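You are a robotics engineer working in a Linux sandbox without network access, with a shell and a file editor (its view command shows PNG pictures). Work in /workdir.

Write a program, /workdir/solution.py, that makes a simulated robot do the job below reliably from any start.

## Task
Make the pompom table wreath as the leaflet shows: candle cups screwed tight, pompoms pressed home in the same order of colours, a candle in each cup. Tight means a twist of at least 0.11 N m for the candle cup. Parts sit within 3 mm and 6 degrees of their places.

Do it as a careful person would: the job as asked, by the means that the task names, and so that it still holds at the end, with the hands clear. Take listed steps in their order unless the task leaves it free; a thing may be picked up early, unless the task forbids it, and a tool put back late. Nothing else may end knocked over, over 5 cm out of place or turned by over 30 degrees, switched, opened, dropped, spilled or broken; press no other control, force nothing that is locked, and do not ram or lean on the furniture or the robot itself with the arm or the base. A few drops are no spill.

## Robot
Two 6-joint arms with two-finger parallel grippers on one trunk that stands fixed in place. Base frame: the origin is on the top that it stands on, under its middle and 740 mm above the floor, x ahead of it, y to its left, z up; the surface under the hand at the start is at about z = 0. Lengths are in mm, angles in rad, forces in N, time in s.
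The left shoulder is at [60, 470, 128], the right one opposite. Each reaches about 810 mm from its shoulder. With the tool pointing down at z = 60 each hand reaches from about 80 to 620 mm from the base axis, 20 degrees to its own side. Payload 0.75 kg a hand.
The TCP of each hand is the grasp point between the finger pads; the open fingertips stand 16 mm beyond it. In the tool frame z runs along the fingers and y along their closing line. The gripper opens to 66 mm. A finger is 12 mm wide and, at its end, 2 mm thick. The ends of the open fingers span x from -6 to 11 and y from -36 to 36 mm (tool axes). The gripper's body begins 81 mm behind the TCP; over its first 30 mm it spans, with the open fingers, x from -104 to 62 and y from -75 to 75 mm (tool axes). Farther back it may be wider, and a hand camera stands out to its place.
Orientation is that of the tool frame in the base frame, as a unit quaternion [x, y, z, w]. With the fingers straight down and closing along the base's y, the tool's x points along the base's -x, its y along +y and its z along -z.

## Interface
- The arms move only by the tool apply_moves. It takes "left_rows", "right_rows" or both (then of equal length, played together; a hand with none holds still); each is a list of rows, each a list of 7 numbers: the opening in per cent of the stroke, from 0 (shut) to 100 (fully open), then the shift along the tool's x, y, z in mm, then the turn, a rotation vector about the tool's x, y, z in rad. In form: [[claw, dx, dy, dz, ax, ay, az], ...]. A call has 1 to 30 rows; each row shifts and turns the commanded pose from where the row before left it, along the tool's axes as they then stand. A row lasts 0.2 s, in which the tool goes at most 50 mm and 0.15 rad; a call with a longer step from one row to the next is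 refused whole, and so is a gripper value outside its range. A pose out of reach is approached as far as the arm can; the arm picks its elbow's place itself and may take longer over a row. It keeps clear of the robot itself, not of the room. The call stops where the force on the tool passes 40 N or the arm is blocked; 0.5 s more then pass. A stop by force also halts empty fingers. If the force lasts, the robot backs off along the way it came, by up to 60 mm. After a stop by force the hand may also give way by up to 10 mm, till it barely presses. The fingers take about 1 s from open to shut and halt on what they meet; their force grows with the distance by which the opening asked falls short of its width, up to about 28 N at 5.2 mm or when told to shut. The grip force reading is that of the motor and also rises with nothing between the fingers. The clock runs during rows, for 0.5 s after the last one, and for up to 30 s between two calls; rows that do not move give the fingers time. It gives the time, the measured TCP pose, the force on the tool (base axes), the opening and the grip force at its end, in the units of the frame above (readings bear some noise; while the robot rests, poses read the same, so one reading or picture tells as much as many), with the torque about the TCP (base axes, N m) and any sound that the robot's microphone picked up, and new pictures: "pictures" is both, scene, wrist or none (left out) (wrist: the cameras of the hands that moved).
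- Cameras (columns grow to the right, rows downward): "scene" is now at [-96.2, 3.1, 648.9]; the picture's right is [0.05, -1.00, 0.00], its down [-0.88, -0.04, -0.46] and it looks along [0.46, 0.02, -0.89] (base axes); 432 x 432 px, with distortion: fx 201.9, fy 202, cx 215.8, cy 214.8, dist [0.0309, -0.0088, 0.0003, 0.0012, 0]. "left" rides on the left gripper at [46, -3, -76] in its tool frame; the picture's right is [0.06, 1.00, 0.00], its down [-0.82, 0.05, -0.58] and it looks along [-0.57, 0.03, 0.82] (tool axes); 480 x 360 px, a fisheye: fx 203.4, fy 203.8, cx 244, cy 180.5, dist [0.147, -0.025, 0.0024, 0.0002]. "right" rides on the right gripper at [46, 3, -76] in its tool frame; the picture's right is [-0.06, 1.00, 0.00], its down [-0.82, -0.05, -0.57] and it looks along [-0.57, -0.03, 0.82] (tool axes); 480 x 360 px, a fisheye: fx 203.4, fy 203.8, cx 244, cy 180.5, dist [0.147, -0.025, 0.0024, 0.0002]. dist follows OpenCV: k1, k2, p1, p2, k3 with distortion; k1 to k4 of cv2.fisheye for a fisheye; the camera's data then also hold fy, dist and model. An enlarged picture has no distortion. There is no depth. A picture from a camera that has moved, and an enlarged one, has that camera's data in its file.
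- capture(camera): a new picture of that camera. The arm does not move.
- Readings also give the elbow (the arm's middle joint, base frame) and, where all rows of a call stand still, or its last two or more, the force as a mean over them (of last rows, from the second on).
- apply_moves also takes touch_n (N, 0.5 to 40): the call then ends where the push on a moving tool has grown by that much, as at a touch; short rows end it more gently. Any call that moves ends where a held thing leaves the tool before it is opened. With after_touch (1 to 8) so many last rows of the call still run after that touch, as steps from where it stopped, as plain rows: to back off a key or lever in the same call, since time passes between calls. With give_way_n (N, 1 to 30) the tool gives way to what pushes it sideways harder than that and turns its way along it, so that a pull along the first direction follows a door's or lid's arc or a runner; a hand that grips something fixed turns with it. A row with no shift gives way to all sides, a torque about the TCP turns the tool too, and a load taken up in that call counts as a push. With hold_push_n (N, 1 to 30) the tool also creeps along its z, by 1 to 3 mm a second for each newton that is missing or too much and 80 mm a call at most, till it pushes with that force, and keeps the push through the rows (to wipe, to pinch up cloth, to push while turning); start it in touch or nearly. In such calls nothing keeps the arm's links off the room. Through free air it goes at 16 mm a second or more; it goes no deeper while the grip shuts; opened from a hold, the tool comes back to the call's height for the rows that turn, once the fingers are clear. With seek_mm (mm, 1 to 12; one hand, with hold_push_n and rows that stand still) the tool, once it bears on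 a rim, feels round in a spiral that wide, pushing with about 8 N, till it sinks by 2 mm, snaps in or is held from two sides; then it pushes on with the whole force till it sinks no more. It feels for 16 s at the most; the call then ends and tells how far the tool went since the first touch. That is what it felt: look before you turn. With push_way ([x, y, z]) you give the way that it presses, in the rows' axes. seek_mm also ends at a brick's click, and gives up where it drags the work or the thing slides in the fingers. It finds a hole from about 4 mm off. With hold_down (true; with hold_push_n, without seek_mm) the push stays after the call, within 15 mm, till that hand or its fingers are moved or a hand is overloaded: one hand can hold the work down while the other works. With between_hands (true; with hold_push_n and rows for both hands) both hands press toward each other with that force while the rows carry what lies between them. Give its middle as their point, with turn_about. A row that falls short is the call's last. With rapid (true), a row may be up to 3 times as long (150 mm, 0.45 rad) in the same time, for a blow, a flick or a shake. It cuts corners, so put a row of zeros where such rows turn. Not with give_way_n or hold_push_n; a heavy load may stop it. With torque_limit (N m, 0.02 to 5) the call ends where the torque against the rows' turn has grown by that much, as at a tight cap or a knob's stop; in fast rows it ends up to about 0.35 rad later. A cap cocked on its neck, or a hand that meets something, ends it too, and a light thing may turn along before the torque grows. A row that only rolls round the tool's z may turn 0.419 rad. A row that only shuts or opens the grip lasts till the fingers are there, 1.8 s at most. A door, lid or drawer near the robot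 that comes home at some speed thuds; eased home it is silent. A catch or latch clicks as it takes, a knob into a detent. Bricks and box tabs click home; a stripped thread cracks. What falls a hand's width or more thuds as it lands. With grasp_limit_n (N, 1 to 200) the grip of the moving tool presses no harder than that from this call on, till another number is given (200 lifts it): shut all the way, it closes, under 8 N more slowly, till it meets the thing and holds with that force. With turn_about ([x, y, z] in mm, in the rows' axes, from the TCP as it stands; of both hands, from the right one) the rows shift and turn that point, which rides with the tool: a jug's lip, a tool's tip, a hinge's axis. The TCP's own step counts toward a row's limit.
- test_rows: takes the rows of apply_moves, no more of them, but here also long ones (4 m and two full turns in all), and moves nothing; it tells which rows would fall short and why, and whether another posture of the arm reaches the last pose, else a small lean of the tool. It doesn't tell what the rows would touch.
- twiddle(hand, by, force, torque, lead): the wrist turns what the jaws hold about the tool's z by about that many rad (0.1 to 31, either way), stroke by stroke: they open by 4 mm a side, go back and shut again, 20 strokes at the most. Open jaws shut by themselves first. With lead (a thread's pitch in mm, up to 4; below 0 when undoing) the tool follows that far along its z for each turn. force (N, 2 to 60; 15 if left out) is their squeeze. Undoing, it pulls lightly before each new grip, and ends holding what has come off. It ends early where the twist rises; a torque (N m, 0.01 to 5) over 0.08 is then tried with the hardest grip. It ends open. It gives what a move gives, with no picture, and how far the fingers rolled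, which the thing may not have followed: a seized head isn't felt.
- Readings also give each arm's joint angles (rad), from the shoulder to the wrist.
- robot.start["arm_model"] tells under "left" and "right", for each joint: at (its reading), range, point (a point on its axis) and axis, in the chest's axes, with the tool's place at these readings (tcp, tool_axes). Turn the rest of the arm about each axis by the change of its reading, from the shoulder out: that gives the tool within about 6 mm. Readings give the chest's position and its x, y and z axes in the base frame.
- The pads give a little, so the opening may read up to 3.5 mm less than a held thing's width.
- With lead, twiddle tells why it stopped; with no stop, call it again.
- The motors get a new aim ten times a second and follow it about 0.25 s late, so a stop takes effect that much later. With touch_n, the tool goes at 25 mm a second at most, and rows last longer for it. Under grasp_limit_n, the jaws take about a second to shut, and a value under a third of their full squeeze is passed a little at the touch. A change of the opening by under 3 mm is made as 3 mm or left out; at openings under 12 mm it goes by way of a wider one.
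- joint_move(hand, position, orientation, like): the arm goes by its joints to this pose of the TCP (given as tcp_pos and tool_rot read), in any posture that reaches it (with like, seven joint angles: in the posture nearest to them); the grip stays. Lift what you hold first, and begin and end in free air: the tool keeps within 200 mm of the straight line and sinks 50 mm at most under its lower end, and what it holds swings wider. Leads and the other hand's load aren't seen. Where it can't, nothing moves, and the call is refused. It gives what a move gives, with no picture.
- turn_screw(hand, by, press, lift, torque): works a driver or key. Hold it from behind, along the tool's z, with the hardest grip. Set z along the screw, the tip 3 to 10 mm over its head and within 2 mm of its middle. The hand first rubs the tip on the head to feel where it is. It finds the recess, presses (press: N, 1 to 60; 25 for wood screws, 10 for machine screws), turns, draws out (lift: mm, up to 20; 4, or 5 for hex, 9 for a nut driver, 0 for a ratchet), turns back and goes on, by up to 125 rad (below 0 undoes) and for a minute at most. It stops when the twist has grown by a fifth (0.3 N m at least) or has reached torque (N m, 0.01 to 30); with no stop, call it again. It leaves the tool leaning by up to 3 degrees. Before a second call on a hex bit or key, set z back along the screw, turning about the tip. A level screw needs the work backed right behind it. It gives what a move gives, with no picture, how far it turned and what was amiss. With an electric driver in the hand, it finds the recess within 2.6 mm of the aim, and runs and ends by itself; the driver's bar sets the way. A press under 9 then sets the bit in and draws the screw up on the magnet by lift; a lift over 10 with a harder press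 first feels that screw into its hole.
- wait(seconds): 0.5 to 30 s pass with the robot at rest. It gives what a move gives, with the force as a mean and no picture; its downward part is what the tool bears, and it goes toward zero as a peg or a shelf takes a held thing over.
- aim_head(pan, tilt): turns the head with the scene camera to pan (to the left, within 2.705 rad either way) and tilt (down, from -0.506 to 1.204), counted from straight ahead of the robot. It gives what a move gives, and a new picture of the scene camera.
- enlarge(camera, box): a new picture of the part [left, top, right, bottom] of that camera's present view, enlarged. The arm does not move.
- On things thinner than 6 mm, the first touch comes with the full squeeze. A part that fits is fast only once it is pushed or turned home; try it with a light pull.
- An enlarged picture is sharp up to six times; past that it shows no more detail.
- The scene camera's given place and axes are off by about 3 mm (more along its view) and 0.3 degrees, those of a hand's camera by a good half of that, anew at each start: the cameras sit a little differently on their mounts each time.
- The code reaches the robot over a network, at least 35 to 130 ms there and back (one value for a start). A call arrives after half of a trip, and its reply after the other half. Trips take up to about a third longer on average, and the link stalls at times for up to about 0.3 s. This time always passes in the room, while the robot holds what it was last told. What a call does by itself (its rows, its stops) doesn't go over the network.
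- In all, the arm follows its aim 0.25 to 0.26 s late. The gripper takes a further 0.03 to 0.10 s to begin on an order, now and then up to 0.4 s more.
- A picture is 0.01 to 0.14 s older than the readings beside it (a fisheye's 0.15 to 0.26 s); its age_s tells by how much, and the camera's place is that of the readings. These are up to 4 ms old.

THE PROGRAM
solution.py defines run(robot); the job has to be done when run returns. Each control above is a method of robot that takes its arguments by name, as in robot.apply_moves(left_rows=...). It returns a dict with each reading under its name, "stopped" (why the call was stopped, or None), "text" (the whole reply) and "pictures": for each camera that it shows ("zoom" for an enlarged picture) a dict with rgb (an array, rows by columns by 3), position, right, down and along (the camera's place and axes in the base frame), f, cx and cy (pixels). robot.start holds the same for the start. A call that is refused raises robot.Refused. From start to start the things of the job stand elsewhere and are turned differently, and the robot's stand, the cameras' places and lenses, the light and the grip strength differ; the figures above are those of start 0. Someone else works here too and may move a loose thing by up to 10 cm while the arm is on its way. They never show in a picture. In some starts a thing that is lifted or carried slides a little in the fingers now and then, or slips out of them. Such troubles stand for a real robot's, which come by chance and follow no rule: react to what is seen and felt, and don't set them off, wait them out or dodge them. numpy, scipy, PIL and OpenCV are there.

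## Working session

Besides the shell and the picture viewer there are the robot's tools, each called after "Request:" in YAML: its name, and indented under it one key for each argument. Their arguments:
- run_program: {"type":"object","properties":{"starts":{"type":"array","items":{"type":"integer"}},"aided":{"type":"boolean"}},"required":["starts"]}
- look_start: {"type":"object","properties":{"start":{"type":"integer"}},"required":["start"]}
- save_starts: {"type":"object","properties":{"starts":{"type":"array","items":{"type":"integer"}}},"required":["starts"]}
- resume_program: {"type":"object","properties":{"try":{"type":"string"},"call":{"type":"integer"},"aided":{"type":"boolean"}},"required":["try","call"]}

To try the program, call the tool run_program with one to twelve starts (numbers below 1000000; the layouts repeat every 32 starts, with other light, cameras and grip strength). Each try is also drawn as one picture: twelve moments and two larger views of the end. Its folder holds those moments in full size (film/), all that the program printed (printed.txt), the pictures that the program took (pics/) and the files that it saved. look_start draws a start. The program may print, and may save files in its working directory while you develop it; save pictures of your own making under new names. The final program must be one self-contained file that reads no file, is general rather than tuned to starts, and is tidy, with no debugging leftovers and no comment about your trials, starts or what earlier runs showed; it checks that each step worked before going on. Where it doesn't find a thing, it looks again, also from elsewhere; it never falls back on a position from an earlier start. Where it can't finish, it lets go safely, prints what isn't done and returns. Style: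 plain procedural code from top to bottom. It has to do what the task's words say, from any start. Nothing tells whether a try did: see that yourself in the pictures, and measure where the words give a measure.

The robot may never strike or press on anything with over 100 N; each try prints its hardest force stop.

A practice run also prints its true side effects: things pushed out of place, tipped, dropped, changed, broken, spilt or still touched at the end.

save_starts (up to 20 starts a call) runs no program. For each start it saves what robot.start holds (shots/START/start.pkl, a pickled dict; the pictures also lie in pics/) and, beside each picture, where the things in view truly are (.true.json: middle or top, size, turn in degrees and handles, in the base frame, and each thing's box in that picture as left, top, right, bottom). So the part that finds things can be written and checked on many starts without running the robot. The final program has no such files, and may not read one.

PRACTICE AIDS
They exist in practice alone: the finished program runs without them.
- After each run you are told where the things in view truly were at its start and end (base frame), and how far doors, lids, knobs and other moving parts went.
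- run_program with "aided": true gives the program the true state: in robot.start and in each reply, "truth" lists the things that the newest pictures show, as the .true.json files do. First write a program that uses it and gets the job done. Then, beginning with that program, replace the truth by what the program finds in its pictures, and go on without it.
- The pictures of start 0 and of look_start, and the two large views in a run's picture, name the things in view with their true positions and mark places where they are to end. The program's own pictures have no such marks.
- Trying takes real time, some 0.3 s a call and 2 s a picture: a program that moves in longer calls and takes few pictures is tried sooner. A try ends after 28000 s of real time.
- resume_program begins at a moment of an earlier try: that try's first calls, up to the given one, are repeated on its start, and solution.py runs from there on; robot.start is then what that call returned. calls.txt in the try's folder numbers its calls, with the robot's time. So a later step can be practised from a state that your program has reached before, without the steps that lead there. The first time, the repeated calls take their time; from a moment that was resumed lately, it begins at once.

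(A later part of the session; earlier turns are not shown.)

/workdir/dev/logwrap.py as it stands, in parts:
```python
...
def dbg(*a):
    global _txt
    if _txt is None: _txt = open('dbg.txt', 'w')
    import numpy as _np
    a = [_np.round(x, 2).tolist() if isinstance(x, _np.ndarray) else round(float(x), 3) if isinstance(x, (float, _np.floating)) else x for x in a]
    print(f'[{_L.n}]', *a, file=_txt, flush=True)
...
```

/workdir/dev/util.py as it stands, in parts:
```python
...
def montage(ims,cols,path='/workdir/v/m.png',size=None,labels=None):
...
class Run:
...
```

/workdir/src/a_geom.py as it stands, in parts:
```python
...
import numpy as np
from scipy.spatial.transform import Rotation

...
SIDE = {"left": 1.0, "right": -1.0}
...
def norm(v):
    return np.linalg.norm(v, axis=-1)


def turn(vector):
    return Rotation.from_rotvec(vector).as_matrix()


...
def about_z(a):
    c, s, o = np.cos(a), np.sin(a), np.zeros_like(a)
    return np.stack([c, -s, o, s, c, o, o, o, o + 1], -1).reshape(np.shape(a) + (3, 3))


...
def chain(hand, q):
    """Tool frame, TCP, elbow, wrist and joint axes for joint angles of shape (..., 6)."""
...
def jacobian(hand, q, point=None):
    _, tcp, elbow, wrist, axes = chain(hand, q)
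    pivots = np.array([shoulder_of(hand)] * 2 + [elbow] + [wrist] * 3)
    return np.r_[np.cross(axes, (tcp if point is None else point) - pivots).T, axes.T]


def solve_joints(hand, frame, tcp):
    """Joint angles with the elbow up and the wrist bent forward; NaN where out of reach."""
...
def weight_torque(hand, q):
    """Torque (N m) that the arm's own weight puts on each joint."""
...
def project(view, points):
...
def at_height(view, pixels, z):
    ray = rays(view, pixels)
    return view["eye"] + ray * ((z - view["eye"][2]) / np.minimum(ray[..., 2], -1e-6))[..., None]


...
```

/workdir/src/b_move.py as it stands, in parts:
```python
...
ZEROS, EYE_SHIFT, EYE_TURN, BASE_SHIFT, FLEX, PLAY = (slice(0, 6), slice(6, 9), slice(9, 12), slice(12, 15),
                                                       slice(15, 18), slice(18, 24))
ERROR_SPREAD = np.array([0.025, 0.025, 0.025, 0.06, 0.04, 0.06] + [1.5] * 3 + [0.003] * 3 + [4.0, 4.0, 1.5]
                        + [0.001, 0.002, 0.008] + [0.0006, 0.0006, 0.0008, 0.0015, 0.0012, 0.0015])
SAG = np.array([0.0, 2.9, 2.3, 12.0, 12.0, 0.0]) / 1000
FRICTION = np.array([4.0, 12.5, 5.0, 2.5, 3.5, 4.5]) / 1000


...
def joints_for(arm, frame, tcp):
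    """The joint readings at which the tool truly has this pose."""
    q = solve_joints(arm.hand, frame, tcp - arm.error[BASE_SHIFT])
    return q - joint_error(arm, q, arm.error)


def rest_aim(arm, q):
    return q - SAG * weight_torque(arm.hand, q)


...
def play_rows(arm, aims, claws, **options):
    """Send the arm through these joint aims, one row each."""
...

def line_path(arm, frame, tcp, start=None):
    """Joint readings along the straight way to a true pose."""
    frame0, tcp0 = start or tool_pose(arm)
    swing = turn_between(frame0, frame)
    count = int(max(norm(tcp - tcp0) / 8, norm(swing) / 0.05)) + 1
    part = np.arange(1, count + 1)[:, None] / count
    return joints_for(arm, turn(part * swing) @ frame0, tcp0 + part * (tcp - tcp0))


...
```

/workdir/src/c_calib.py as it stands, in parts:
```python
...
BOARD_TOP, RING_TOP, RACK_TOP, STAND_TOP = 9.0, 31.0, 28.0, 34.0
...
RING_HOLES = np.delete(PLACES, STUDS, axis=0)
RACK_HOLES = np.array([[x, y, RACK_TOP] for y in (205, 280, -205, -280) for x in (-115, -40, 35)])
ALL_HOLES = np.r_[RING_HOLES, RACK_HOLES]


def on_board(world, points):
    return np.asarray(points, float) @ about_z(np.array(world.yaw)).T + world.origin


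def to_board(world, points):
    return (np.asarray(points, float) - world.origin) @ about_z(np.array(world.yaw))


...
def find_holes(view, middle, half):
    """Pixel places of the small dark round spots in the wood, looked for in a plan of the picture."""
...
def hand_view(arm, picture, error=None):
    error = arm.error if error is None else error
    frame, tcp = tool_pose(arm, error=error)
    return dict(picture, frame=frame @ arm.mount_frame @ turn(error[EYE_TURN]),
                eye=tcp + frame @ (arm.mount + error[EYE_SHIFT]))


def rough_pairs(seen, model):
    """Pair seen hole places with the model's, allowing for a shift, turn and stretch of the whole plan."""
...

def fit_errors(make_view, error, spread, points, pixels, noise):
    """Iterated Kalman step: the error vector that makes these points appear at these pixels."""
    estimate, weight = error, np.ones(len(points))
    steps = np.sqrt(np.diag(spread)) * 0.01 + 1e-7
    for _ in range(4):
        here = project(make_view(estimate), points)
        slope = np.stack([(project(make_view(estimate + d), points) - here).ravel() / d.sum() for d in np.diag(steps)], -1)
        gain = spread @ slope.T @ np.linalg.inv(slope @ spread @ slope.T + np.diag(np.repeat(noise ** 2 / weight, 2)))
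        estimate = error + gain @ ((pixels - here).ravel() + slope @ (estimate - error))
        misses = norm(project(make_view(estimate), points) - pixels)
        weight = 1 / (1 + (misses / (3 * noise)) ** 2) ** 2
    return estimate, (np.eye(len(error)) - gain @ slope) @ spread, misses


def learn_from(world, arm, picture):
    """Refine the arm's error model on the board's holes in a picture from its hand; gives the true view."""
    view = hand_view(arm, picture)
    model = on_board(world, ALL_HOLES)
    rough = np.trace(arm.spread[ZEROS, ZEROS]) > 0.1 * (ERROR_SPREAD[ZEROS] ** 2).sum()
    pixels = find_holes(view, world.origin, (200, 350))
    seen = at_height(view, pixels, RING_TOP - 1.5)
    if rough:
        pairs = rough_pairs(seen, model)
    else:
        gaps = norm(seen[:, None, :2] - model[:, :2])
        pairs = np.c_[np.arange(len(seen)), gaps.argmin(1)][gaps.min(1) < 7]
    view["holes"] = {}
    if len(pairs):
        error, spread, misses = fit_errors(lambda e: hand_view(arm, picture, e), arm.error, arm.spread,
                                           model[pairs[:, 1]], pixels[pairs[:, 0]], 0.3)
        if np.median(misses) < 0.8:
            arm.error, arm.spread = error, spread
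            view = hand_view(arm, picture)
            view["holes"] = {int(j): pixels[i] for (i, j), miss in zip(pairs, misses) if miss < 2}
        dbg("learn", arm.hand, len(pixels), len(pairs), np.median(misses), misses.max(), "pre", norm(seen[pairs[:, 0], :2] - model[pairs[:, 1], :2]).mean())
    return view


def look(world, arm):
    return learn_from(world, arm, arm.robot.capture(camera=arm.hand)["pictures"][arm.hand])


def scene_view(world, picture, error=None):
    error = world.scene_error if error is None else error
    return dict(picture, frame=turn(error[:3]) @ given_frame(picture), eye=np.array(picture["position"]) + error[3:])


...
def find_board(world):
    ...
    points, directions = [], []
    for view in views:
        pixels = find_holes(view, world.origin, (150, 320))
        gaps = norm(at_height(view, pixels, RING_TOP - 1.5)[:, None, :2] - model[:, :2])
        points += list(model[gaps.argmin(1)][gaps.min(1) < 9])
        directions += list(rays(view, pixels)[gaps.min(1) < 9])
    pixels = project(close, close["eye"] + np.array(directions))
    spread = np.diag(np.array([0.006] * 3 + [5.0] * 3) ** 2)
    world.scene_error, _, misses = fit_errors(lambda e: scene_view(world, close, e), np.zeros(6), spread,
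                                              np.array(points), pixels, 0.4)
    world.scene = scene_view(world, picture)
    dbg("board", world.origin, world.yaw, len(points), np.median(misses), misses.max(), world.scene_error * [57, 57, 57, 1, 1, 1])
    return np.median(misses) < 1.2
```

View /workdir/start0/pics/000_scene.png

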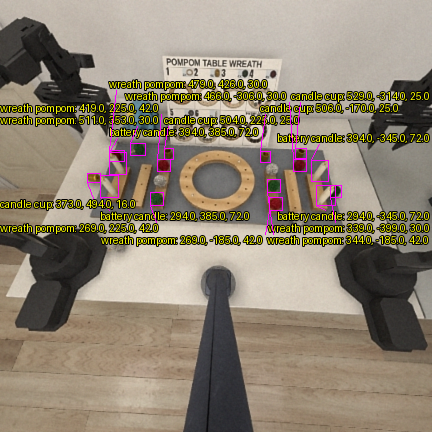

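```bash
cd /workdir && ls runs/008_start1 runs/008_start1/film && cat runs/008_start1/dbg.txt | cut -c1-220 | tail -50; cat shots/1/pics/000_scene.true.json | head -c 1500; cat t_list.py
```

```text
runs/008_start1:
calls.txt
dbg.txt
film
film.png
log.pkl
pics
printed.txt
solution.py

runs/008_start1/film:
00_0s.png
01_13s.png
02_34s.png
03_48s.png
04_61s.png
05_79s.png
06_90s.png
07_109s.png
08_123s.png
09_138s.png
10_166s.png
11_167s.png
[17] learn right 10 6 0.159 0.249 pre 4.93
[18] learn right 8 8 0.112 0.371 pre 1.304
[19] learn right 12 12 0.162 0.279 pre 2.099
[19] right [1.05, 0.5, -0.12, -3.89, 2.69, 1.2] [-0.52, -0.25, -2.08] [9.94, 5.03, 0.95] sd [0.42, 0.35, 1.04, 0.0, 0.0, 0.0, 1.97, 1.25, 1.33]
[22] learn left 3 3 0.153 0.197 pre 1.105
[23] tune [-0.56, -0.08, 2.27]
[24] shut tip-goal [-0.19, 0.42, -2.95] F [0.6, 0.1, 2.7] w 39.7 24.8 None []
[24] tip [18.57, -0.57, 33.59]
[25] pulled tip-goal [0.11, 0.81, 22.44] F [-0.4, 0.2, -1.9] w 39.7 24.8 None []
[28] learn left 3 3 0.174 0.471 pre 1.665
[32] tune [-0.14, -0.01, 0.52]
[32] hover (0, 3.5) tip-goal [0.14, 3.51, 3.48] F [-0.5, -0.3, -0.3] w 39.7 24.9 None []
[34] down tip-goal [4.1, 2.52, -0.65] F [-1.5, 2.8, 12.9] w 39.7 25.0 None []
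[41] tune [0.32, 0.87, -0.42]
[41] hover (0, 2.5) tip-goal [-0.32, 1.63, 4.42] F [1.6, -1.9, -0.2] w 39.5 24.7 None []
[43] down tip-goal [3.35, 0.81, -1.42] F [-1.3, 1.6, 11.7] w 39.5 23.9 None []
[46] tune [-0.31, -0.12, -1.89]
[46] hover (0, 1.5) tip-goal [0.31, 1.62, 5.89] F [-0.9, 1.6, 1.1] w 39.4 24.4 None []
[48] down tip-goal [3.2, 1.22, -1.94] F [-0.8, 3.4, 10.0] w 39.4 23.7 None []
[55] tune [-0.7, 0.29, -0.49]
[55] hover (0, 0.7) tip-goal [0.7, 0.41, 4.49] F [1.5, -0.8, 0.4] w 39.4 24.3 None []
[57] down tip-goal [2.94, -0.08, -2.53] F [-1.0, 1.5, 8.1] w 39.4 24.2 None []
[64] tune [-0.5, -0.27, 0.72]
[64] hover (0, 0) tip-goal [0.5, 0.27, 3.28] F [2.3, -2.6, -0.7] w 39.4 23.9 None []
[66] down tip-goal [5.06, -0.73, -3.99] F [0.8, 0.2, 7.8] w 39.2 23.4 None []
[68] press 16 tip-goal [7.9, -0.96, -5.73] F [2.3, 0.8, 11.1] w 39.0 23.5 None []
[69] press 22 tip-goal [11.62, -0.99, -8.38] F [5.4, 0.4, 12.9] w 39.0 23.2 None []
[70] press 28 tip-goal [10.23, 0.54, -19.99] F [3.5, 0.9, 9.4] w 38.6 22.3 None []
[71] press 36 tip-goal [10.72, 0.43, -20.09] F [-1.2, 5.1, 19.7] w 38.7 22.2 None []
[73] ease tip-goal [0.44, 0.53, -17.39] F [0.7, -1.3, -2.7] w 38.6 22.3 None []
[78] learn right 4 4 0.186 0.327 pre 2.065
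[80] tune [0.67, 0.33, -0.34]
[81] shut tip-goal [-0.14, 0.12, 0.41] F [2.4, 1.8, -0.2] w 41.1 25.0 None []
[81] tip [2.21, -0.11, 40.91]
[82] pulled tip-goal [-0.63, -0.49, 21.41] F [0.8, 0.3, -2.1] w 41.1 24.7 None []
[85] learn right 4 4 0.21 0.308 pre 1.655
[88] tune [0.35, -0.04, -1.37]
[88] hover (3.5, 0) tip-goal [3.15, 0.04, 5.37] F [0.2, -0.4, 1.2] w 41.0 24.5 None []
[90] down tip-goal [6.3, 1.05, -1.73] F [-0.3, -1.1, 9.3] w 40.3 23.1 None []
[96] tune [0.15, -0.28, -1.3]
[96] hover (2.5, 0) tip-goal [2.35, 0.28, 5.3] F [-2.1, -1.4, 0.1] w 40.3 22.9 None []
[98] down tip-goal [4.0, 0.12, -7.41] F [-0.7, 0.6, 4.3] w 40.2 22.5 None []
[100] press 16 tip-goal [4.84, 0.51, -8.25] F [1.3, 0.2, 12.6] w 40.0 22.1 None []
[101] press 22 tip-goal [5.12, 1.68, -9.12] F [-0.4, -2.8, 13.5] w 39.7 21.3 None []
[102] press 28 tip-goal [5.22, 4.93, -12.57] F [-0.8, -1.3, 15.1] w 38.6 23.7 None []
[103] press 36 tip-goal [4.91, 6.84, -23.29] F [0.0, 1.7, 9.6] w 36.2 16.1 None []
[105] ease tip-goal [-1.15, 0.34, -19.46] F [2.0, 3.8, -4.9] w 34.7 24.5 None []
[113] board [383.61, 16.51, 0.0] -0.018 18 2.739 9.757 [-0.13, -0.05, -0.74, 6.3, 6.02, -10.49]
[113] False
[113] real time 418.187
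{"time_s": 0.0, "things": [{"name": "battery candle", "centre": [294.0, 385.0, 72.0], "size": [22.0, 22.0, 125.0], "yaw": -90.0, "tilt": 0, "foot_top_z": [9.0, 134.0], "box": [91, 191, 110, 212]}, {"name": "battery candle", "centre": [394.0, 385.0, 72.0], "size": [22.0, 22.0, 125.0], "yaw": -90.0, "tilt": 0, "foot_top_z": [9.0, 134.0], "box": [101, 166, 117, 189]}, {"name": "battery candle", "centre": [294.0, -345.0, 72.0], "size": [22.0, 22.0, 125.0], "yaw": -90.0, "tilt": 0, "foot_top_z": [9.0, 134.0], "box": [313, 193, 332, 214]}, {"name": "battery candle", "centre": [394.0, -345.0, 72.0], "size": [22.0, 22.0, 125.0], "yaw": -90.0, "tilt": 0, "foot_top_z": [9.0, 134.0], "box": [307, 169, 323, 190]}, {"name": "candle cup", "centre": [488.0, 429.0, 25.0], "size": [32.0, 32.0, 31.0], "yaw": 118.0, "tilt": 0, "foot_top_z": [9.0, 40.0], "box": [104, 162, 115, 174]}, {"name": "candle cup", "centre": [504.0, 225.0, 25.0], "size": [32.0, 32.0, 31.0], "yaw": -90.0, "tilt": 0, "foot_top_z": [9.0, 40.0], "box": [157, 160, 166, 171]}, {"name": "candle cup", "centre": [499.0, -163.0, 25.0], "size": [32.0, 32.0, 31.0], "yaw": 173.0, "tilt": 0, "foot_top_z": [9.0, 40.0], "box": [254, 162, 263, 173]}, {"name": "candle cup", "centre": [541.0, -254.0, 25.0], "size": [32.0, 32.0, 31.0], "yaw": 81.0, "tilt": 0, "foot_top_z": [9.0, 40.0], "box": [275, 155, 285, 166]}, {"name": "wreath pompom", "centre": [208.0, 360.0, 31.0], "size": [43.0, 43.0, 59.0], "yaw": -79.0, "tilt": 90, "foot_top_z": [import json,glob,pickle
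for i in range(32):
    th={}
    for f in glob.glob(f'shots/{i}/pics/*.true.json'):
        for t in json.load(open(f))['things']:
            th[(t['name'],tuple(t['centre']))]=t
    s=pickle.load(open(f'shots/{i}/start.pkl','rb'))
    print(i,'L',s['left_tcp_pos'],'R',s['right_tcp_pos'],'cam',s['pictures']['scene']['position'],s['pictures']['scene']['f'],s['head pan, tilt'])
    for nm in sorted(set(k[0] for k in th)):
        print('   ',nm[-6:],' '.join(f"({t['centre'][0]:.0f},{t['centre'][1]:.0f},{t['centre'][2]:.0f}" + (f" T{t['tilt']} y{t['yaw']:.0f})" if t['tilt']>5 else ')') for k,t in th.items() if k[0]==nm))
```

View /workdir/runs/008_start1/film.png

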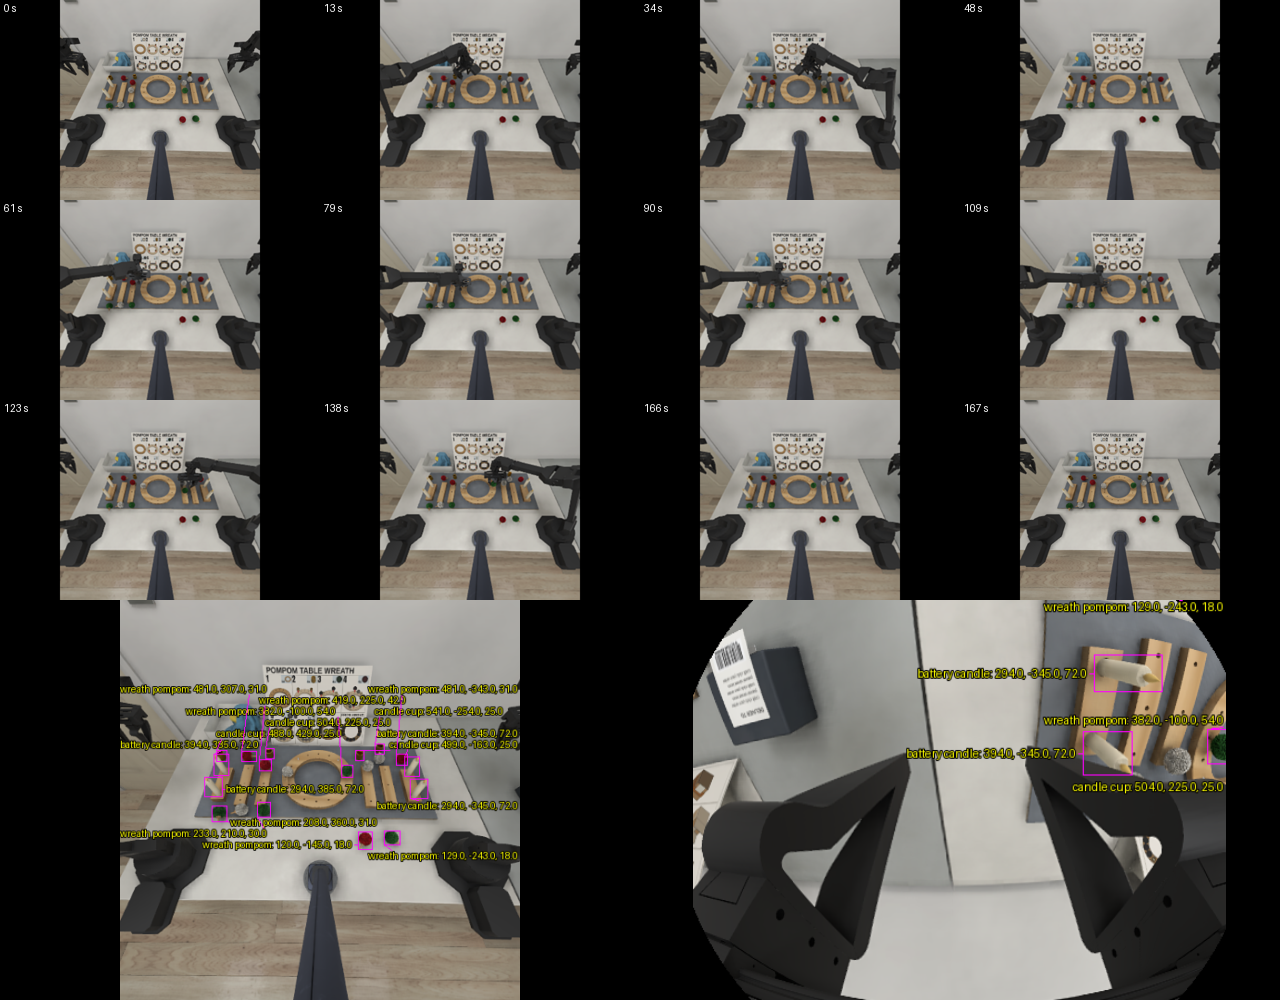

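```bash
cd /workdir && ls runs/003_start0/pics runs/004_start0/pics runs/007_start1/pics | head -120; cat runs/004_start0/calls.txt | cut -c1-150 | head -40
```

```text
runs/003_start0/pics:
000_left.json
000_left.png
000_right.json
000_right.png
000_scene.json
000_scene.png
001_zoom.json
001_zoom.png
002_zoom.json
002_zoom.png
003_zoom.json
003_zoom.png
004_zoom.json
004_zoom.png
005_zoom.json
005_zoom.png
006_zoom.json
006_zoom.png
007_zoom.json
007_zoom.png
008_zoom.json
008_zoom.png
009_zoom.json
009_zoom.png

runs/004_start0/pics:
000_left.json
000_left.png
000_right.json
000_right.png
000_scene.json
000_scene.png
053_left.json
053_left.png
053_scene.json
053_scene.png
055_left.json
055_left.png
056_left.json
056_left.png
057_left.json
057_left.png
058_zoom.json
058_zoom.png
059_scene.json
059_scene.png

runs/007_start1/pics:
000_left.json
000_left.png
000_right.json
000_right.png
000_scene.json
000_scene.png
005_scene.json
005_scene.png
006_zoom.json
006_zoom.png
007_zoom.json
007_zoom.png
008_zoom.json
008_zoom.png
009_left.json
009_left.png
010_left.json
010_left.png
012_left.json
012_left.png
013_left.json
013_left.png
015_left.json
015_left.png
018_right.json
018_right.png
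019_right.json
019_right.png
021_right.json
021_right.png
022_right.json
022_right.png
024_right.json
024_right.png
028_zoom.json
028_zoom.png
031_zoom.json
031_zoom.png
033_zoom.json
033_zoom.png
035_zoom.json
035_zoom.png
038_zoom.json
038_zoom.png
042_zoom.json
042_zoom.png
045_zoom.json
045_zoom.png
047_zoom.json
047_zoom.png
050_zoom.json
050_zoom.png
052_zoom.json
052_zoom.png
055_zoom.json
055_zoom.png
1 0.8 s apply_moves
2 1.5 s apply_moves
3 2.5 s apply_moves
4 4.0 s wait
5 5.0 s apply_moves
6 6.6 s wait
7 7.5 s apply_moves
8 9.1 s wait
9 9.8 s apply_moves
10 10.6 s apply_moves
11 11.4 s apply_moves
12 12.1 s apply_moves
13 12.9 s apply_moves
14 13.6 s apply_moves
15 14.4 s apply_moves
16 15.2 s apply_moves
17 15.9 s apply_moves
18 16.7 s apply_moves
19 17.4 s apply_moves
20 18.2 s apply_moves
21 18.9 s apply_moves
22 19.7 s apply_moves
23 20.5 s apply_moves
24 21.2 s apply_moves
25 22.0 s apply_moves
26 22.8 s apply_moves
27 23.5 s apply_moves
28 24.3 s apply_moves
29 25.0 s apply_moves
30 25.8 s apply_moves
31 26.5 s apply_moves
32 27.3 s apply_moves
33 28.1 s apply_moves
34 28.8 s apply_moves
35 29.6 s apply_moves
36 30.4 s apply_moves
37 31.1 s apply_moves
38 31.9 s apply_moves
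39 32.6 s apply_moves
40 33.4 s apply_moves
```

```bash
cd /workdir && cat > /tmp/m.py <<'E'
import sys; sys.path.insert(0,'dev')
from util import *
fs=[f'runs/003_start0/pics/00{i}_zoom.png' for i in range(1,10)]
montage([np.array(Image.open(f).convert('RGB')) for f in fs],3,size=(432,432))
E
python /tmp/m.py
```

```text
(no output)
```

View /workdir/v/m.png

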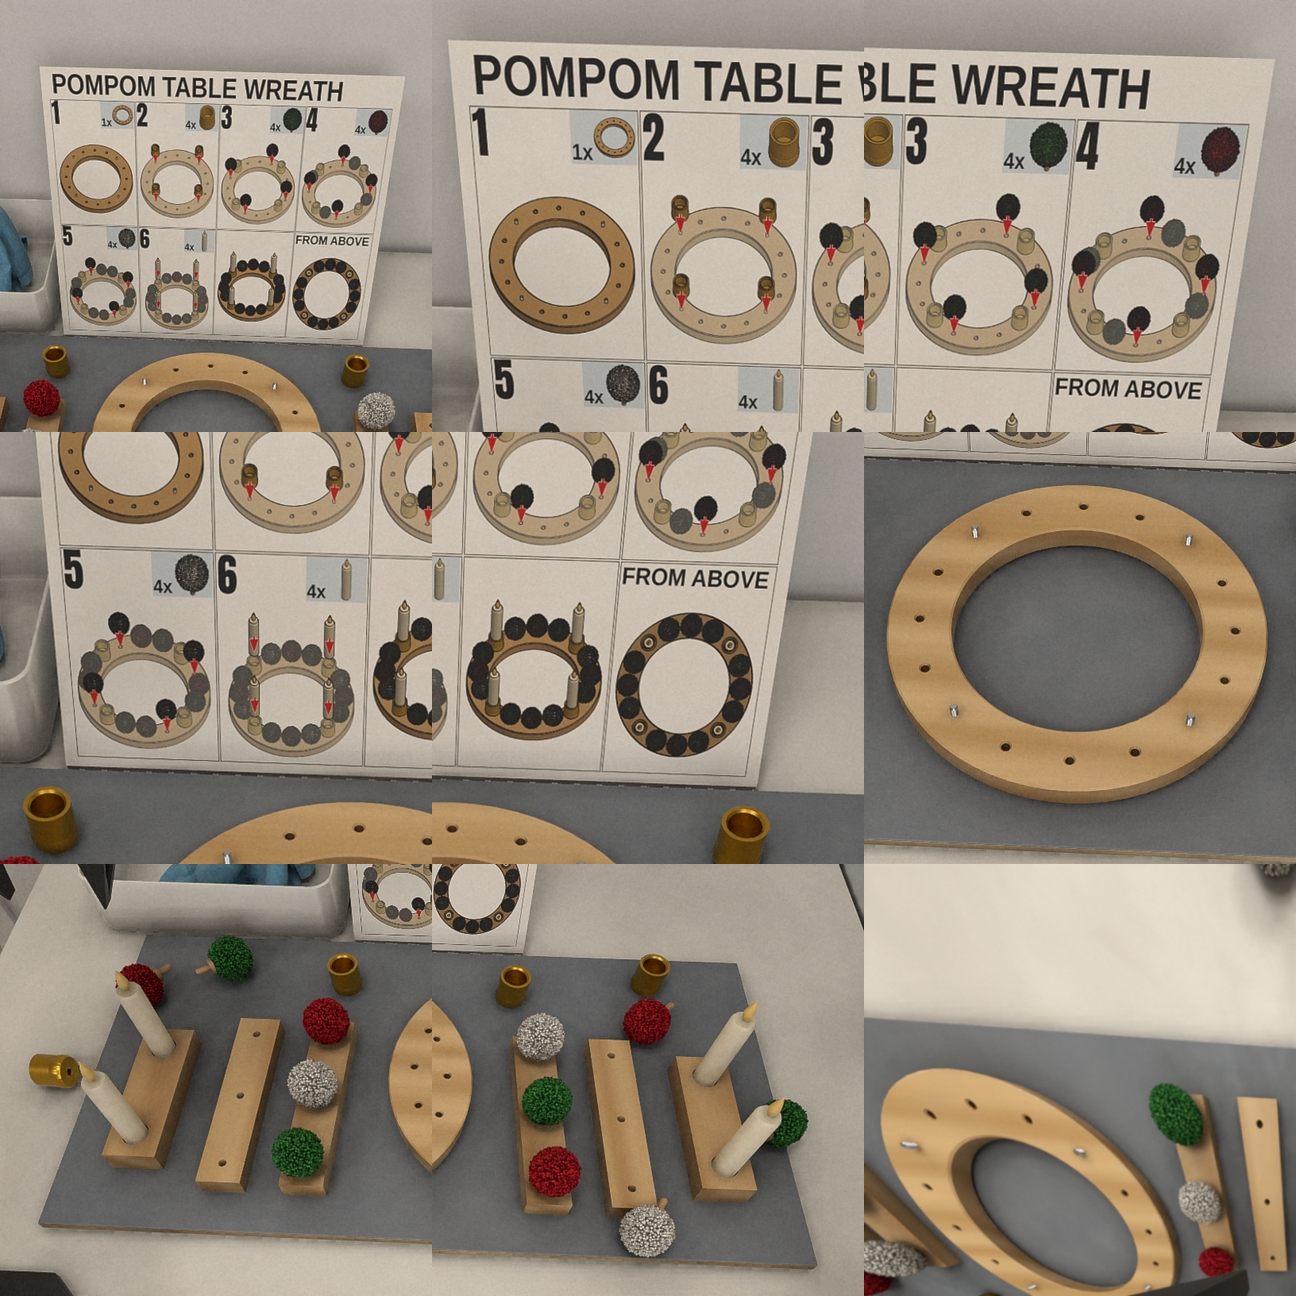

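```bash
cd /workdir && cat > dev/stiff.py <<'E'
import sys; sys.path.insert(0,'dev')
from util import *
exec(open('src/a_geom.py').read())
def series(R):
    aim={}; out=[]
    for n,name,kw,d,t in R.log:
        if 'refused' in d: continue
        if name=='joint_move':
            aim[kw['hand']]=(Rotation.from_quat(kw['orientation']).as_matrix(),np.array(kw['position'])); hs=[kw['hand']]
        elif name=='apply_moves':
            hs=[]
            for h in SIDE:
                if h+'_rows' in kw and h in aim:
                    f,p=aim[h]
                    for r in kw[h+'_rows']:
                        p=p+f@r[1:4]; f=f@turn(r[4:7])
                    aim[h]=(f,p); hs.append(h)
        else: continue
        for h in hs:
            q=np.delete(np.array(d[h+'_joint angles']),2); qc=solve_joints(h,*aim[h])
            J=jacobian(h,q); J[:3]/=1000
            out.append((n,h,q,qc,J.T@np.r_[d[h+'_force'],d[h+'_ft_torque']],weight_torque(h,q)))
    return out
if __name__=='__main__':
  for r in ['008_start1','007_start1']:
    S=series(Run(r))
    for h in SIDE:
        s=[e for e in S if e[1]==h]
        dq=np.array([e[2]-e[3] for e in s]); tau=np.array([e[4] for e in s]); g=np.array([e[5] for e in s])
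        for j in range(6):
            A=np.c_[tau[:,j],g[:,j],np.ones(len(s))]
            c=np.linalg.lstsq(A,dq[:,j]*1000,rcond=None)[0]
            B=np.c_[dq[:,j]*1000,g[:,j],np.ones(len(s))]; c2=np.linalg.lstsq(B,tau[:,j],rcond=None)[0]
            print(r,h,j,'mrad/Nm',np.round(c,2),'res',round(np.std(A@c-dq[:,j]*1000),2),'inv',round(1/c2[0],2),'tau sd',round(tau[:,j].std(),2),'max',round(abs(tau[:,j]).max(),2))
E
python dev/stiff.py
```

```text
008_start1 left 0 mrad/Nm [ 7.96  0.   -0.53] res 3.46 inv 14.66 tau sd 0.47 max 1.95
008_start1 left 1 mrad/Nm [5.09 2.69 1.83] res 6.33 inv 6.89 tau sd 2.13 max 8.3
008_start1 left 2 mrad/Nm [ 4.75 -0.56 11.06] res 5.21 inv 8.19 tau sd 1.39 max 4.87
008_start1 left 3 mrad/Nm [15.8   9.97 -0.69] res 4.47 inv 24.06 tau sd 0.4 max 1.48
008_start1 left 4 mrad/Nm [ 4.23  3.69 -0.62] res 4.47 inv 31.65 tau sd 0.42 max 1.18
008_start1 left 5 mrad/Nm [29.13  0.    0.13] res 5.68 inv 623.08 tau sd 0.04 max 0.13
008_start1 right 0 mrad/Nm [ 4.36  0.   -1.19] res 3.98 inv 44.64 tau sd 0.3 max 0.68
008_start1 right 1 mrad/Nm [ 4.4   0.05 17.38] res 7.32 inv 6.88 tau sd 2.28 max 7.49
008_start1 right 2 mrad/Nm [ 4.63 -0.54  9.15] res 6.18 inv 8.31 tau sd 1.53 max 4.11
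008_start1 right 3 mrad/Nm [ 2.33 23.54  1.75] res 2.07 inv 120.1 tau sd 0.13 max 0.41
008_start1 right 4 mrad/Nm [ 1.37 26.7  -0.57] res 5.41 inv 71.22 tau sd 0.56 max 1.31
008_start1 right 5 mrad/Nm [63.22  0.   -1.61] res 3.7 inv 190.28 tau sd 0.04 max 0.09
007_start1 left 0 mrad/Nm [11.28  0.    0.34] res 5.18 inv 64.19 tau sd 0.21 max 0.55
007_start1 left 1 mrad/Nm [-6.38  2.24  5.81] res 7.07 inv -57.35 tau sd 0.43 max 0.95
007_start1 left 2 mrad/Nm [ 1.8  -3.41 22.59] res 2.9 inv 6.56 tau sd 1.01 max 1.73
007_start1 left 3 mrad/Nm [-11.81  -4.61   3.39] res 5.09 inv -344.93 tau sd 0.1 max 0.23
007_start1 left 4 mrad/Nm [ 2.25  9.7  -0.46] res 2.74 inv 12.32 tau sd 0.58 max 1.01
007_start1 left 5 mrad/Nm [106.82  -0.    -2.03] res 6.11 inv 268.33 tau sd 0.05 max 0.08
007_start1 right 0 mrad/Nm [20.73  0.   -0.38] res 2.35 inv 29.54 tau sd 0.17 max 0.25
007_start1 right 1 mrad/Nm [ 5.66 -1.65 23.9 ] res 6.9 inv 88.56 tau sd 0.36 max 1.02
007_start1 right 2 mrad/Nm [ 6.65 -9.67 44.58] res 4.32 inv 9.26 tau sd 1.08 max 1.69
007_start1 right 3 mrad/Nm [ 0.8  23.99  1.49] res 1.51 inv 240.68 tau sd 0.11 max 0.26
007_start1 right 4 mrad/Nm [-1.8  14.35 -0.37] res 3.82 inv -18.58 tau sd 0.72 max 1.02
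007_start1 right 5 mrad/Nm [162.42   0.    -2.57] res 2.93 inv 210.25 tau sd 0.03 max 0.05
```

```bash
cd /workdir && cat > /tmp/s.py <<'E'
import sys; sys.path.insert(0,'dev')
from stiff import *
np.set_printoptions(precision=2,suppress=True,linewidth=200)
R=Run('008_start1')
for n,h,q,qc,tau,g in series(R):
    if n in (31,32,34,36,37,41,43,66,68,69,70,71,73,87,88,90,92,96,98,100,101,102,103,105):
        d=R.by[n][3]
        print(n,h[0],'dq',np.round((q-qc)*1000).astype(int),'tau',tau,'g',g[1:5],'F',d[h+'_force'],d[h+'_ft_torque'])
print(R.by[103][3]['text'])
E
python /tmp/s.py
```

```text
31 l dq [-2 23  7  7 -1 -4] tau [ 0.64  0.07 -0.3   0.1  -0.33 -0.  ] g [6.19 3.38 0.26 0.09] F [-0.3, -1.6, -0.4] [-0.03, -0.04, -0.02]
32 l dq [ 1 22  9  3  2 -4] tau [0.24 0.18 0.15 0.12 0.01 0.01] g [6.19 3.39 0.26 0.09] F [-0.5, -0.3, -0.3] [0.02, 0.04, 0.02]
34 l dq [  0  -7   0 -13   2  -3] tau [-0.41 -5.46 -2.74 -0.84  0.54 -0.13] g [6.21 3.36 0.26 0.09] F [-1.5, 2.8, 12.9] [0.24, 0.14, -0.01]
36 l dq [-2 29 20 -6 -5 12] tau [-0.18  0.96  0.43  0.01 -0.09 -0.01] g [6.16 3.42 0.27 0.09] F [0.9, -0.3, -2.3] [-0.02, -0.07, -0.02]
37 l dq [ 2  7  1  7  1 -8] tau [-0.06 -0.91 -0.62 -0.15  0.01  0.  ] g [6.21 3.4  0.26 0.09] F [0.1, 0.0, 2.1] [0.05, 0.03, 0.03]
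41 l dq [ 1 17  7  8 -5 -3] tau [ 0.04  0.04 -0.65 -0.1  -0.33  0.01] g [6.21 3.39 0.26 0.09] F [1.6, -1.9, -0.2] [0.08, 0.04, 0.05]
43 l dq [ -1  -6  -3  -2   3 -10] tau [-0.08 -5.04 -2.78 -0.68  0.25 -0.09] g [6.23 3.37 0.26 0.09] F [-1.3, 1.6, 11.7] [0.16, 0.15, -0.01]
66 l dq [-7  2 -6 -6  3 -5] tau [-0.33 -3.49 -2.4  -0.61 -0.07 -0.04] g [6.29 3.36 0.26 0.08] F [0.8, 0.2, 7.8] [0.09, 0.11, 0.0]
68 l dq [-12  -8  -5 -19  -1   0] tau [-1.06 -5.12 -3.63 -1.09 -0.1  -0.01] g [6.29 3.35 0.26 0.09] F [2.3, 0.8, 11.1] [0.08, 0.01, 0.03]
69 l dq [-17 -10  -8 -28   0  10] tau [-1.95 -6.1  -4.87 -1.48 -0.32 -0.  ] g [6.32 3.33 0.26 0.08] F [5.4, 0.4, 12.9] [0.04, 0.11, 0.02]
70 l dq [-19  -2  -8 -18  -2   2] tau [-1.46 -4.42 -3.27 -1.14 -0.06 -0.05] g [6.36 3.27 0.25 0.08] F [3.5, 0.9, 9.4] [0.09, -0.04, -0.01]
71 l dq [-15 -17 -11 -21  14   0] tau [-1.45 -8.3  -3.92 -1.39  1.18 -0.12] g [6.36 3.26 0.26 0.07] F [-1.2, 5.1, 19.7] [0.48, 0.14, 0.14]
73 l dq [ -3  34  17 -10 -10  16] tau [ 0.2   1.09  0.28  0.13 -0.26  0.01] g [6.31 3.27 0.25 0.07] F [0.7, -1.3, -2.7] [-0.03, -0.02, -0.01]
87 r dq [ 4 25 -1 -2  3  2] tau [ 0.22 -0.17 -0.73  0.16 -0.46  0.05] g [ 7.51  3.58 -0.05  0.04] F [1.3, 2.3, 0.2] [-0.02, 0.06, -0.04]
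88 r dq [ 1 14  5  1 -2 -4] tau [-0.18 -0.58 -0.3  -0.05  0.03 -0.03] g [ 7.5   3.58 -0.05  0.04] F [0.2, -0.4, 1.2] [0.01, 0.03, 0.03]
90 r dq [-1  1 -7  2 10  2] tau [-0.27 -4.41 -2.31  0.03  0.27  0.03] g [ 7.51  3.57 -0.05  0.05] F [-0.3, -1.1, 9.3] [-0.14, 0.13, -0.02]
92 r dq [-4 36  4  2  9 -2] tau [-0.51  0.88  0.63 -0.18  0.07  0.03] g [ 7.48  3.6  -0.05  0.04] F [0.4, -1.0, -1.8] [0.04, -0.01, -0.03]
96 r dq [ 0 16  6  2  4  3] tau [0.27 0.16 0.74 0.13 0.57 0.08] g [ 7.51  3.57 -0.05  0.03] F [-2.1, -1.4, 0.1] [-0.06, 0.06, -0.07]
98 r dq [-2 10 -4  2  5  0] tau [ 0.47 -2.07 -1.19  0.19  0.04 -0.01] g [ 7.52  3.55 -0.05  0.04] F [-0.7, 0.6, 4.3] [-0.08, 0.03, 0.01]
100 r dq [-10  -2  -6  -2   4  -6] tau [-0.37 -6.18 -3.89 -0.06 -0.2  -0.05] g [ 7.48  3.55 -0.04  0.05] F [1.3, 0.2, 12.6] [-0.16, 0.09, 0.06]
101 r dq [-10 -12  -5  -5   6   0] tau [-0.68 -6.37 -3.13 -0.23  0.48 -0.07] g [ 7.47  3.54 -0.04  0.06] F [-0.4, -2.8, 13.5] [-0.21, 0.11, 0.08]
102 r dq [ -4 -14  -9  -4   3   1] tau [-0.1  -7.49 -4.11  0.03  0.02 -0.03] g [ 7.49  3.54 -0.04  0.07] F [-0.8, -1.3, 15.1] [-0.05, -0.07, 0.02]
103 r dq [-1 -9 -9  0 -4 -3] tau [ 0.54 -4.95 -3.27  0.41 -0.43  0.02] g [ 7.53  3.51 -0.04  0.07] F [0.0, 1.7, 9.6] [0.07, 0.06, -0.01]
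105 r dq [  2  38  20   4 -14   2] tau [ 0.45  1.95  0.    0.21 -0.95  0.  ] g [ 7.5   3.5  -0.05  0.04] F [2.0, 3.8, -4.9] [0.17, -0.07, -0.01]
clock: 157.9
left_tcp_pos: [324.0, 519.0, 251.1]
left_tool_rot: [-0.032, 0.999, 0.011, -0.001]
left_force: [1.2, -0.4, 0.7]
left_ft_torque: [0.03, -0.01, -0.02]
left_gripper_width: 53.6
left_grip_force: 0.0
left_joint angles: [-0.168, -0.298, 0.0, 1.806, -0.023, 1.634, -0.103]
left_elbow: [29.0, 465.0, 432.0]
right_tcp_pos: [386.4, -86.6, 50.9]
right_tool_rot: [0.013, 0.998, 0.055, 0.007]
right_force: [0.0, 1.7, 9.6]
right_ft_torque: [0.07, 0.06, -0.01]
right_gripper_width: 36.2
right_grip_force: 16.1
right_joint angles: [0.841, 0.536, 0.0, 1.396, 0.07, 1.119, 0.838]
right_elbow: [196.0, -318.0, 356.0]
right joints allow a turn about the tool's z of: [2.094, -3.84]
chest position: [-0.1, 0.0, 128.0]
chest axes: [[1.0, 0.0, 0.0001], [0.0, 1.0, 0.0], [-0.0001, 0.0, 1.0]]
head pan, tilt: [0.012, 1.037]
```

```bash
cd /workdir && python - <<'E'
import re
s=open('src/b_move.py').read()
s=s.replace('''FRICTION = np.array([4.0, 12.5, 5.0, 2.5, 3.5, 4.5]) / 1000
''','''GIVE = np.array([7.5, 2.9, 2.3, 18.0, 12.0, 40.0]) / 1000
FRICTION = np.array([4.0, 12.5, 5.0, 2.5, 3.5, 4.5]) / 1000
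''')
s=s.replace('''def line_path(''','''def press_down(arm, frame, tcp, point, force, rows=5, first=0.0, **options):
    """Go to a true pose while bending the soft joints just so that they press straight down with a force."""
    q = joints_for(arm, frame, tcp)
    downward = -jacobian(arm.hand, q, chain(arm.hand, q)[1] + frame @ point)[2] / 1000
    lead = np.clip((q - arm.q) / 0.002 + downward * 10, -1, 1)
    aims = [rest_aim(arm, arm.q + part * (q - arm.q)) + FRICTION * lead + GIVE * downward * (first + part * (force - first))
            for part in np.linspace(0, 1, rows + 1)[1:]]
    return play_rows(arm, aims + aims[-1:] * 2, arm.claw, **options)


def line_path(''')
open('src/b_move.py','w').write(s)
s=open('src/c_calib.py').read()
s=s.replace('''ALL_HOLES = np.r_[RING_HOLES, RACK_HOLES]
''','')
s=s.replace('''def to_board(''','''def on_ring(ring, points):
    return np.asarray(points, float) @ about_z(np.array(ring[2])).T + [ring[0], ring[1], 0]


def all_holes(world, ring):
    return np.r_[on_ring(ring, RING_HOLES), on_board(world, RACK_HOLES)]


def to_board(''')
a=s.index('def fit_errors'); b=s.index('def look(')
s=s[:a]+'''def fit_errors(predict, error, spread, pixels, noise):
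    """Iterated Kalman step: the error vector for which the predicted pixel places are the seen ones."""
    estimate, weight = error, np.ones(len(pixels))
    steps = np.sqrt(np.diag(spread)) * 0.01 + 1e-7
    for _ in range(4):
        here = predict(estimate)
        slope = np.stack([(predict(estimate + d) - here).ravel() / d.sum() for d in np.diag(steps)], -1)
        gain = spread @ slope.T @ np.linalg.inv(slope @ spread @ slope.T + np.diag(np.repeat(noise ** 2 / weight, 2)))
        estimate = error + gain @ ((pixels - here).ravel() + slope @ (estimate - error))
        misses = norm(predict(estimate) - pixels)
        weight = 1 / (1 + (misses / (3 * noise)) ** 2) ** 2
    return estimate, (np.eye(len(error)) - gain @ slope) @ spread, misses


def learn_from(world, arm, picture):
    """Refine the arm's error model and the ring's place on the holes in a hand picture; gives the true view."""
    view = hand_view(arm, picture)
    model = all_holes(world, world.ring)
    rough = np.trace(arm.spread[ZEROS, ZEROS]) > 0.1 * (ERROR_SPREAD[ZEROS] ** 2).sum()
    pixels = find_holes(view, world.origin, (200, 350))
    seen = at_height(view, pixels, RING_TOP - 1.5)
    if rough:
        pairs = rough_pairs(seen, model)
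    else:
        gaps = norm(seen[:, None, :2] - model[:, :2])
        pairs = np.c_[np.arange(len(seen)), gaps.argmin(1)][gaps.min(1) < 12]
    view["holes"] = {}
    if len(pairs):
        def predict(both):
            return project(hand_view(arm, picture, both[3:]), all_holes(world, both[:3])[pairs[:, 1]])

        both, spread, misses = fit_errors(predict, np.r_[world.ring, arm.error], block_diag(world.ring_spread, arm.spread),
                                          pixels[pairs[:, 0]], 0.3)
        if np.median(misses) < 0.8:
            world.ring, world.ring_spread, arm.error, arm.spread = both[:3], spread[:3, :3], both[3:], spread[3:, 3:]
            view = hand_view(arm, picture)
            view["holes"] = {int(j): pixels[i] for (i, j), miss in zip(pairs, misses) if miss < 2}
        dbg("learn", arm.hand, len(pixels), len(pairs), np.median(misses), misses.max(), "pre", norm(seen[pairs[:, 0], :2] - model[pairs[:, 1], :2]).mean(), 'ring', world.ring * [1, 1, 57.3])
    return view


def ring_touched(world):
    world.ring_spread = world.ring_spread + np.diag([2.0, 2.0, 0.015]) ** 2


'''+s[b:]
s=s.replace('''    model = on_board(world, ALL_HOLES)
    views =''','''    world.ring, world.ring_spread = np.r_[world.origin[:2], world.yaw], np.diag([0.2, 0.2, 0.001]) ** 2
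    model = all_holes(world, world.ring)
    views =''')
s=s.replace('''fit_errors(lambda e: scene_view(world, close, e), np.zeros(6), spread,
                                              np.array(points), pixels, 0.4)''','''fit_errors(lambda e: project(scene_view(world, close, e), points), np.zeros(6), spread,
                                              pixels, 0.4)''')
open('src/c_calib.py','w').write(s)
s=open('src/a_geom.py').read()
s=s.replace('from scipy.spatial','from scipy.linalg import block_diag\nfrom scipy.spatial')
open('src/a_geom.py','w').write(s)
E
python t_list.py | sed -n 1,40p | cut -c1-330
```

```text
0 L [347.7, 354.3, 266.1] R [394.6, -469.9, 202.3] cam [-96.2   3.1 648.9] 201.9 [0.049, 1.089]
    candle (294,385,72) (394,385,72) (294,-345,72) (394,-345,72)
    le cup (373,494,16 T91 y-5) (504,225,25) (506,-170,25) (529,-314,25)
    pompom (511,353,30 T90 y43) (339,-399,30 T90 y43) (269,225,42) (344,-185,42) (419,225,42) (466,-306,30 T90 y-132) (479,426,30 T90 y-120) (269,-185,42)
1 L [297.9, 432.9, 268.4] R [395.1, -470.1, 202.3] cam [-92.6   0.8 652.3] 208.0 [0.012, 1.037]
    candle (294,385,72) (394,385,72) (294,-345,72) (394,-345,72)
    le cup (488,429,25) (504,225,25) (499,-163,25) (541,-254,25)
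    pompom (208,360,31 T90 y-79) (129,-243,18 T67 y-57) (233,210,30 T92 y-60) (344,-185,42) (419,225,42) (481,-343,31 T90 y-138) (482,307,31 T90 y178) (120,-145,18 T68 y63)
2 L [316.9, 414.0, 320.4] R [394.7, -470.3, 202.2] cam [-88.2   2.  657.3] 219.9 [0.028, 0.965]
    candle (294,385,72) (394,385,72) (294,-345,72) (394,-345,72)
    le cup (497,425,25) (479,218,25) (504,-185,25) (495,-357,25)
    pompom (198,302,24 T113 y162) (481,-267,30 T90 y63) (276,202,42) (344,-185,42) (419,225,42) (419,-260,42) (470,298,30 T90 y73) (229,-177,30 T90 y19)
3 L [327.8, 260.7, 286.6] R [284.0, -45.4, 257.4] cam [-84.3  -3.2 662.4] 172.7 [-0.042, 0.895]
    candle (294,335,72) (394,335,72) (294,-395,72) (394,-395,72)
    le cup (451,328,25) (514,147,25) (504,-235,25) (533,-330,25)
    pompom (526,287,31 T90 y-137) (262,-445,31 T90 y0) (228,153,30 T90 y19) (344,-235,42) (419,175,42) (338,-348,35 T34 y166) (419,250,42) (233,-238,30 T90 y-35)
4 L [325.3, 263.8, 294.4] R [287.2, 2.3, 222.3] cam [-84.    6.7 663. ] 207.5 [0.087, 0.888]
    candle (294,385,72) (394,385,72) (294,-345,72) (394,-345,72)
    le cup (527,332,25) (509,234,25) (485,-194,25) (561,-343,25)
    pompom (479,407,30 T90 y84) (269,-260,42) (269,225,42) (344,-185,42) (419,225,42) (280,-402,30 T90 y-148) (363,522,18 T67 y170) (206,-143,30 T90 y126)
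5 L [373.2, 329.8, 264.1] R [349.6, -33.2, 222.5] cam [-81.4  -3.  666.6] 220.6 [-0.038, 0.841]
    candle (294,385,72) (394,385,72) (294,-345,72) (394,-345,72)
    le cup (474,438,25) (483,204,25) (504,-185,25) (505,-370,25)
    pompom (527,281,31 T90 y-173) (261,-413,31 T90 y-45) (269,225,42) (344,-185,42) (419,225,42) (437,-488,18 T67 y147) (439,354,30 T90 y169) (269,-185,42)
6 L [281.6, 310.5, 330.1] R [394.7, -470.2, 202.3] cam [-95.9  -2.7 649.1] 206.2 [-0.044, 1.086]
    candle (294,385,72) (394,385,72) (294,-345,72) (394,-345,72)
    le cup (464,396,25) (504,225,25) (504,-185,25) (537,-289,25)
    pompom (356,332,39) (398,-407,30 T90 y66) (222,210,30 T90 y-73) (344,-185,42) (419,225,42) (482,-353,30 T90 y-11) (239,380,30 T90 y-18) (269,-185,42)
7 L [309.4, 337.1, 327.9] R [287.5, -7.0, 222.4] cam [-98.9   5.6 646.6] 166.2 [0.093, 1.126]
    candle (294,385,72) (394,385,72) (294,-345,72) (394,-345,72)
    le cup (476,281,25) (504,225,25) (497,-173,25)
    pompom (500,386,30 T90 y11) (269,-260,42) (174,195,18 T67 y-166) (344,-185,42) (419,225,42) (480,-271,30 T90 y105) (409,457,30 T90 y-53) (222,-196,30 T90 y47) (488,-354,30 T90 y45)
8 L [303.3, 397.3, 284.8] R [394.5, -469.2, 201.9] cam [-85.7   5.7 660.6] 181.8 [0.077, 0.92]
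    candle (294,385,72) (394,385,72) (294,-345,72) (394,-345,72)
    le cup (353,457,25) (504,225,25) (504,-185,25) (561,-229,25)
    pompom (358,332,35 T90 y132) (403,-406,31 T90 y51) (269,225,42) (344,-185,42) (407,189,31 T94 y158) (444,-338,27 T69 y-60) (232,444,31 T90 y39) (269,-185,42)
9 L [291.9, 301.0, 338.7] R [395.0, -468.6, 202.2] cam [-90.4   3.  654.7] 189.2 [0.042, 1.0]
    candle (294,385,72) (394,385,72) (294,-345,72) (394,-345,72)
    le cup (464,432,25) (518,209,25) (492,-160,25) (540,-239,25)
    pompom (219,434,30 T90 y-105) (226,-386,31 T90 y-177) (269,225,42) (344,-185,42) (419,225,42) (461,-208,34 T115 y54) (271,328,39) (269,-185,42)
```

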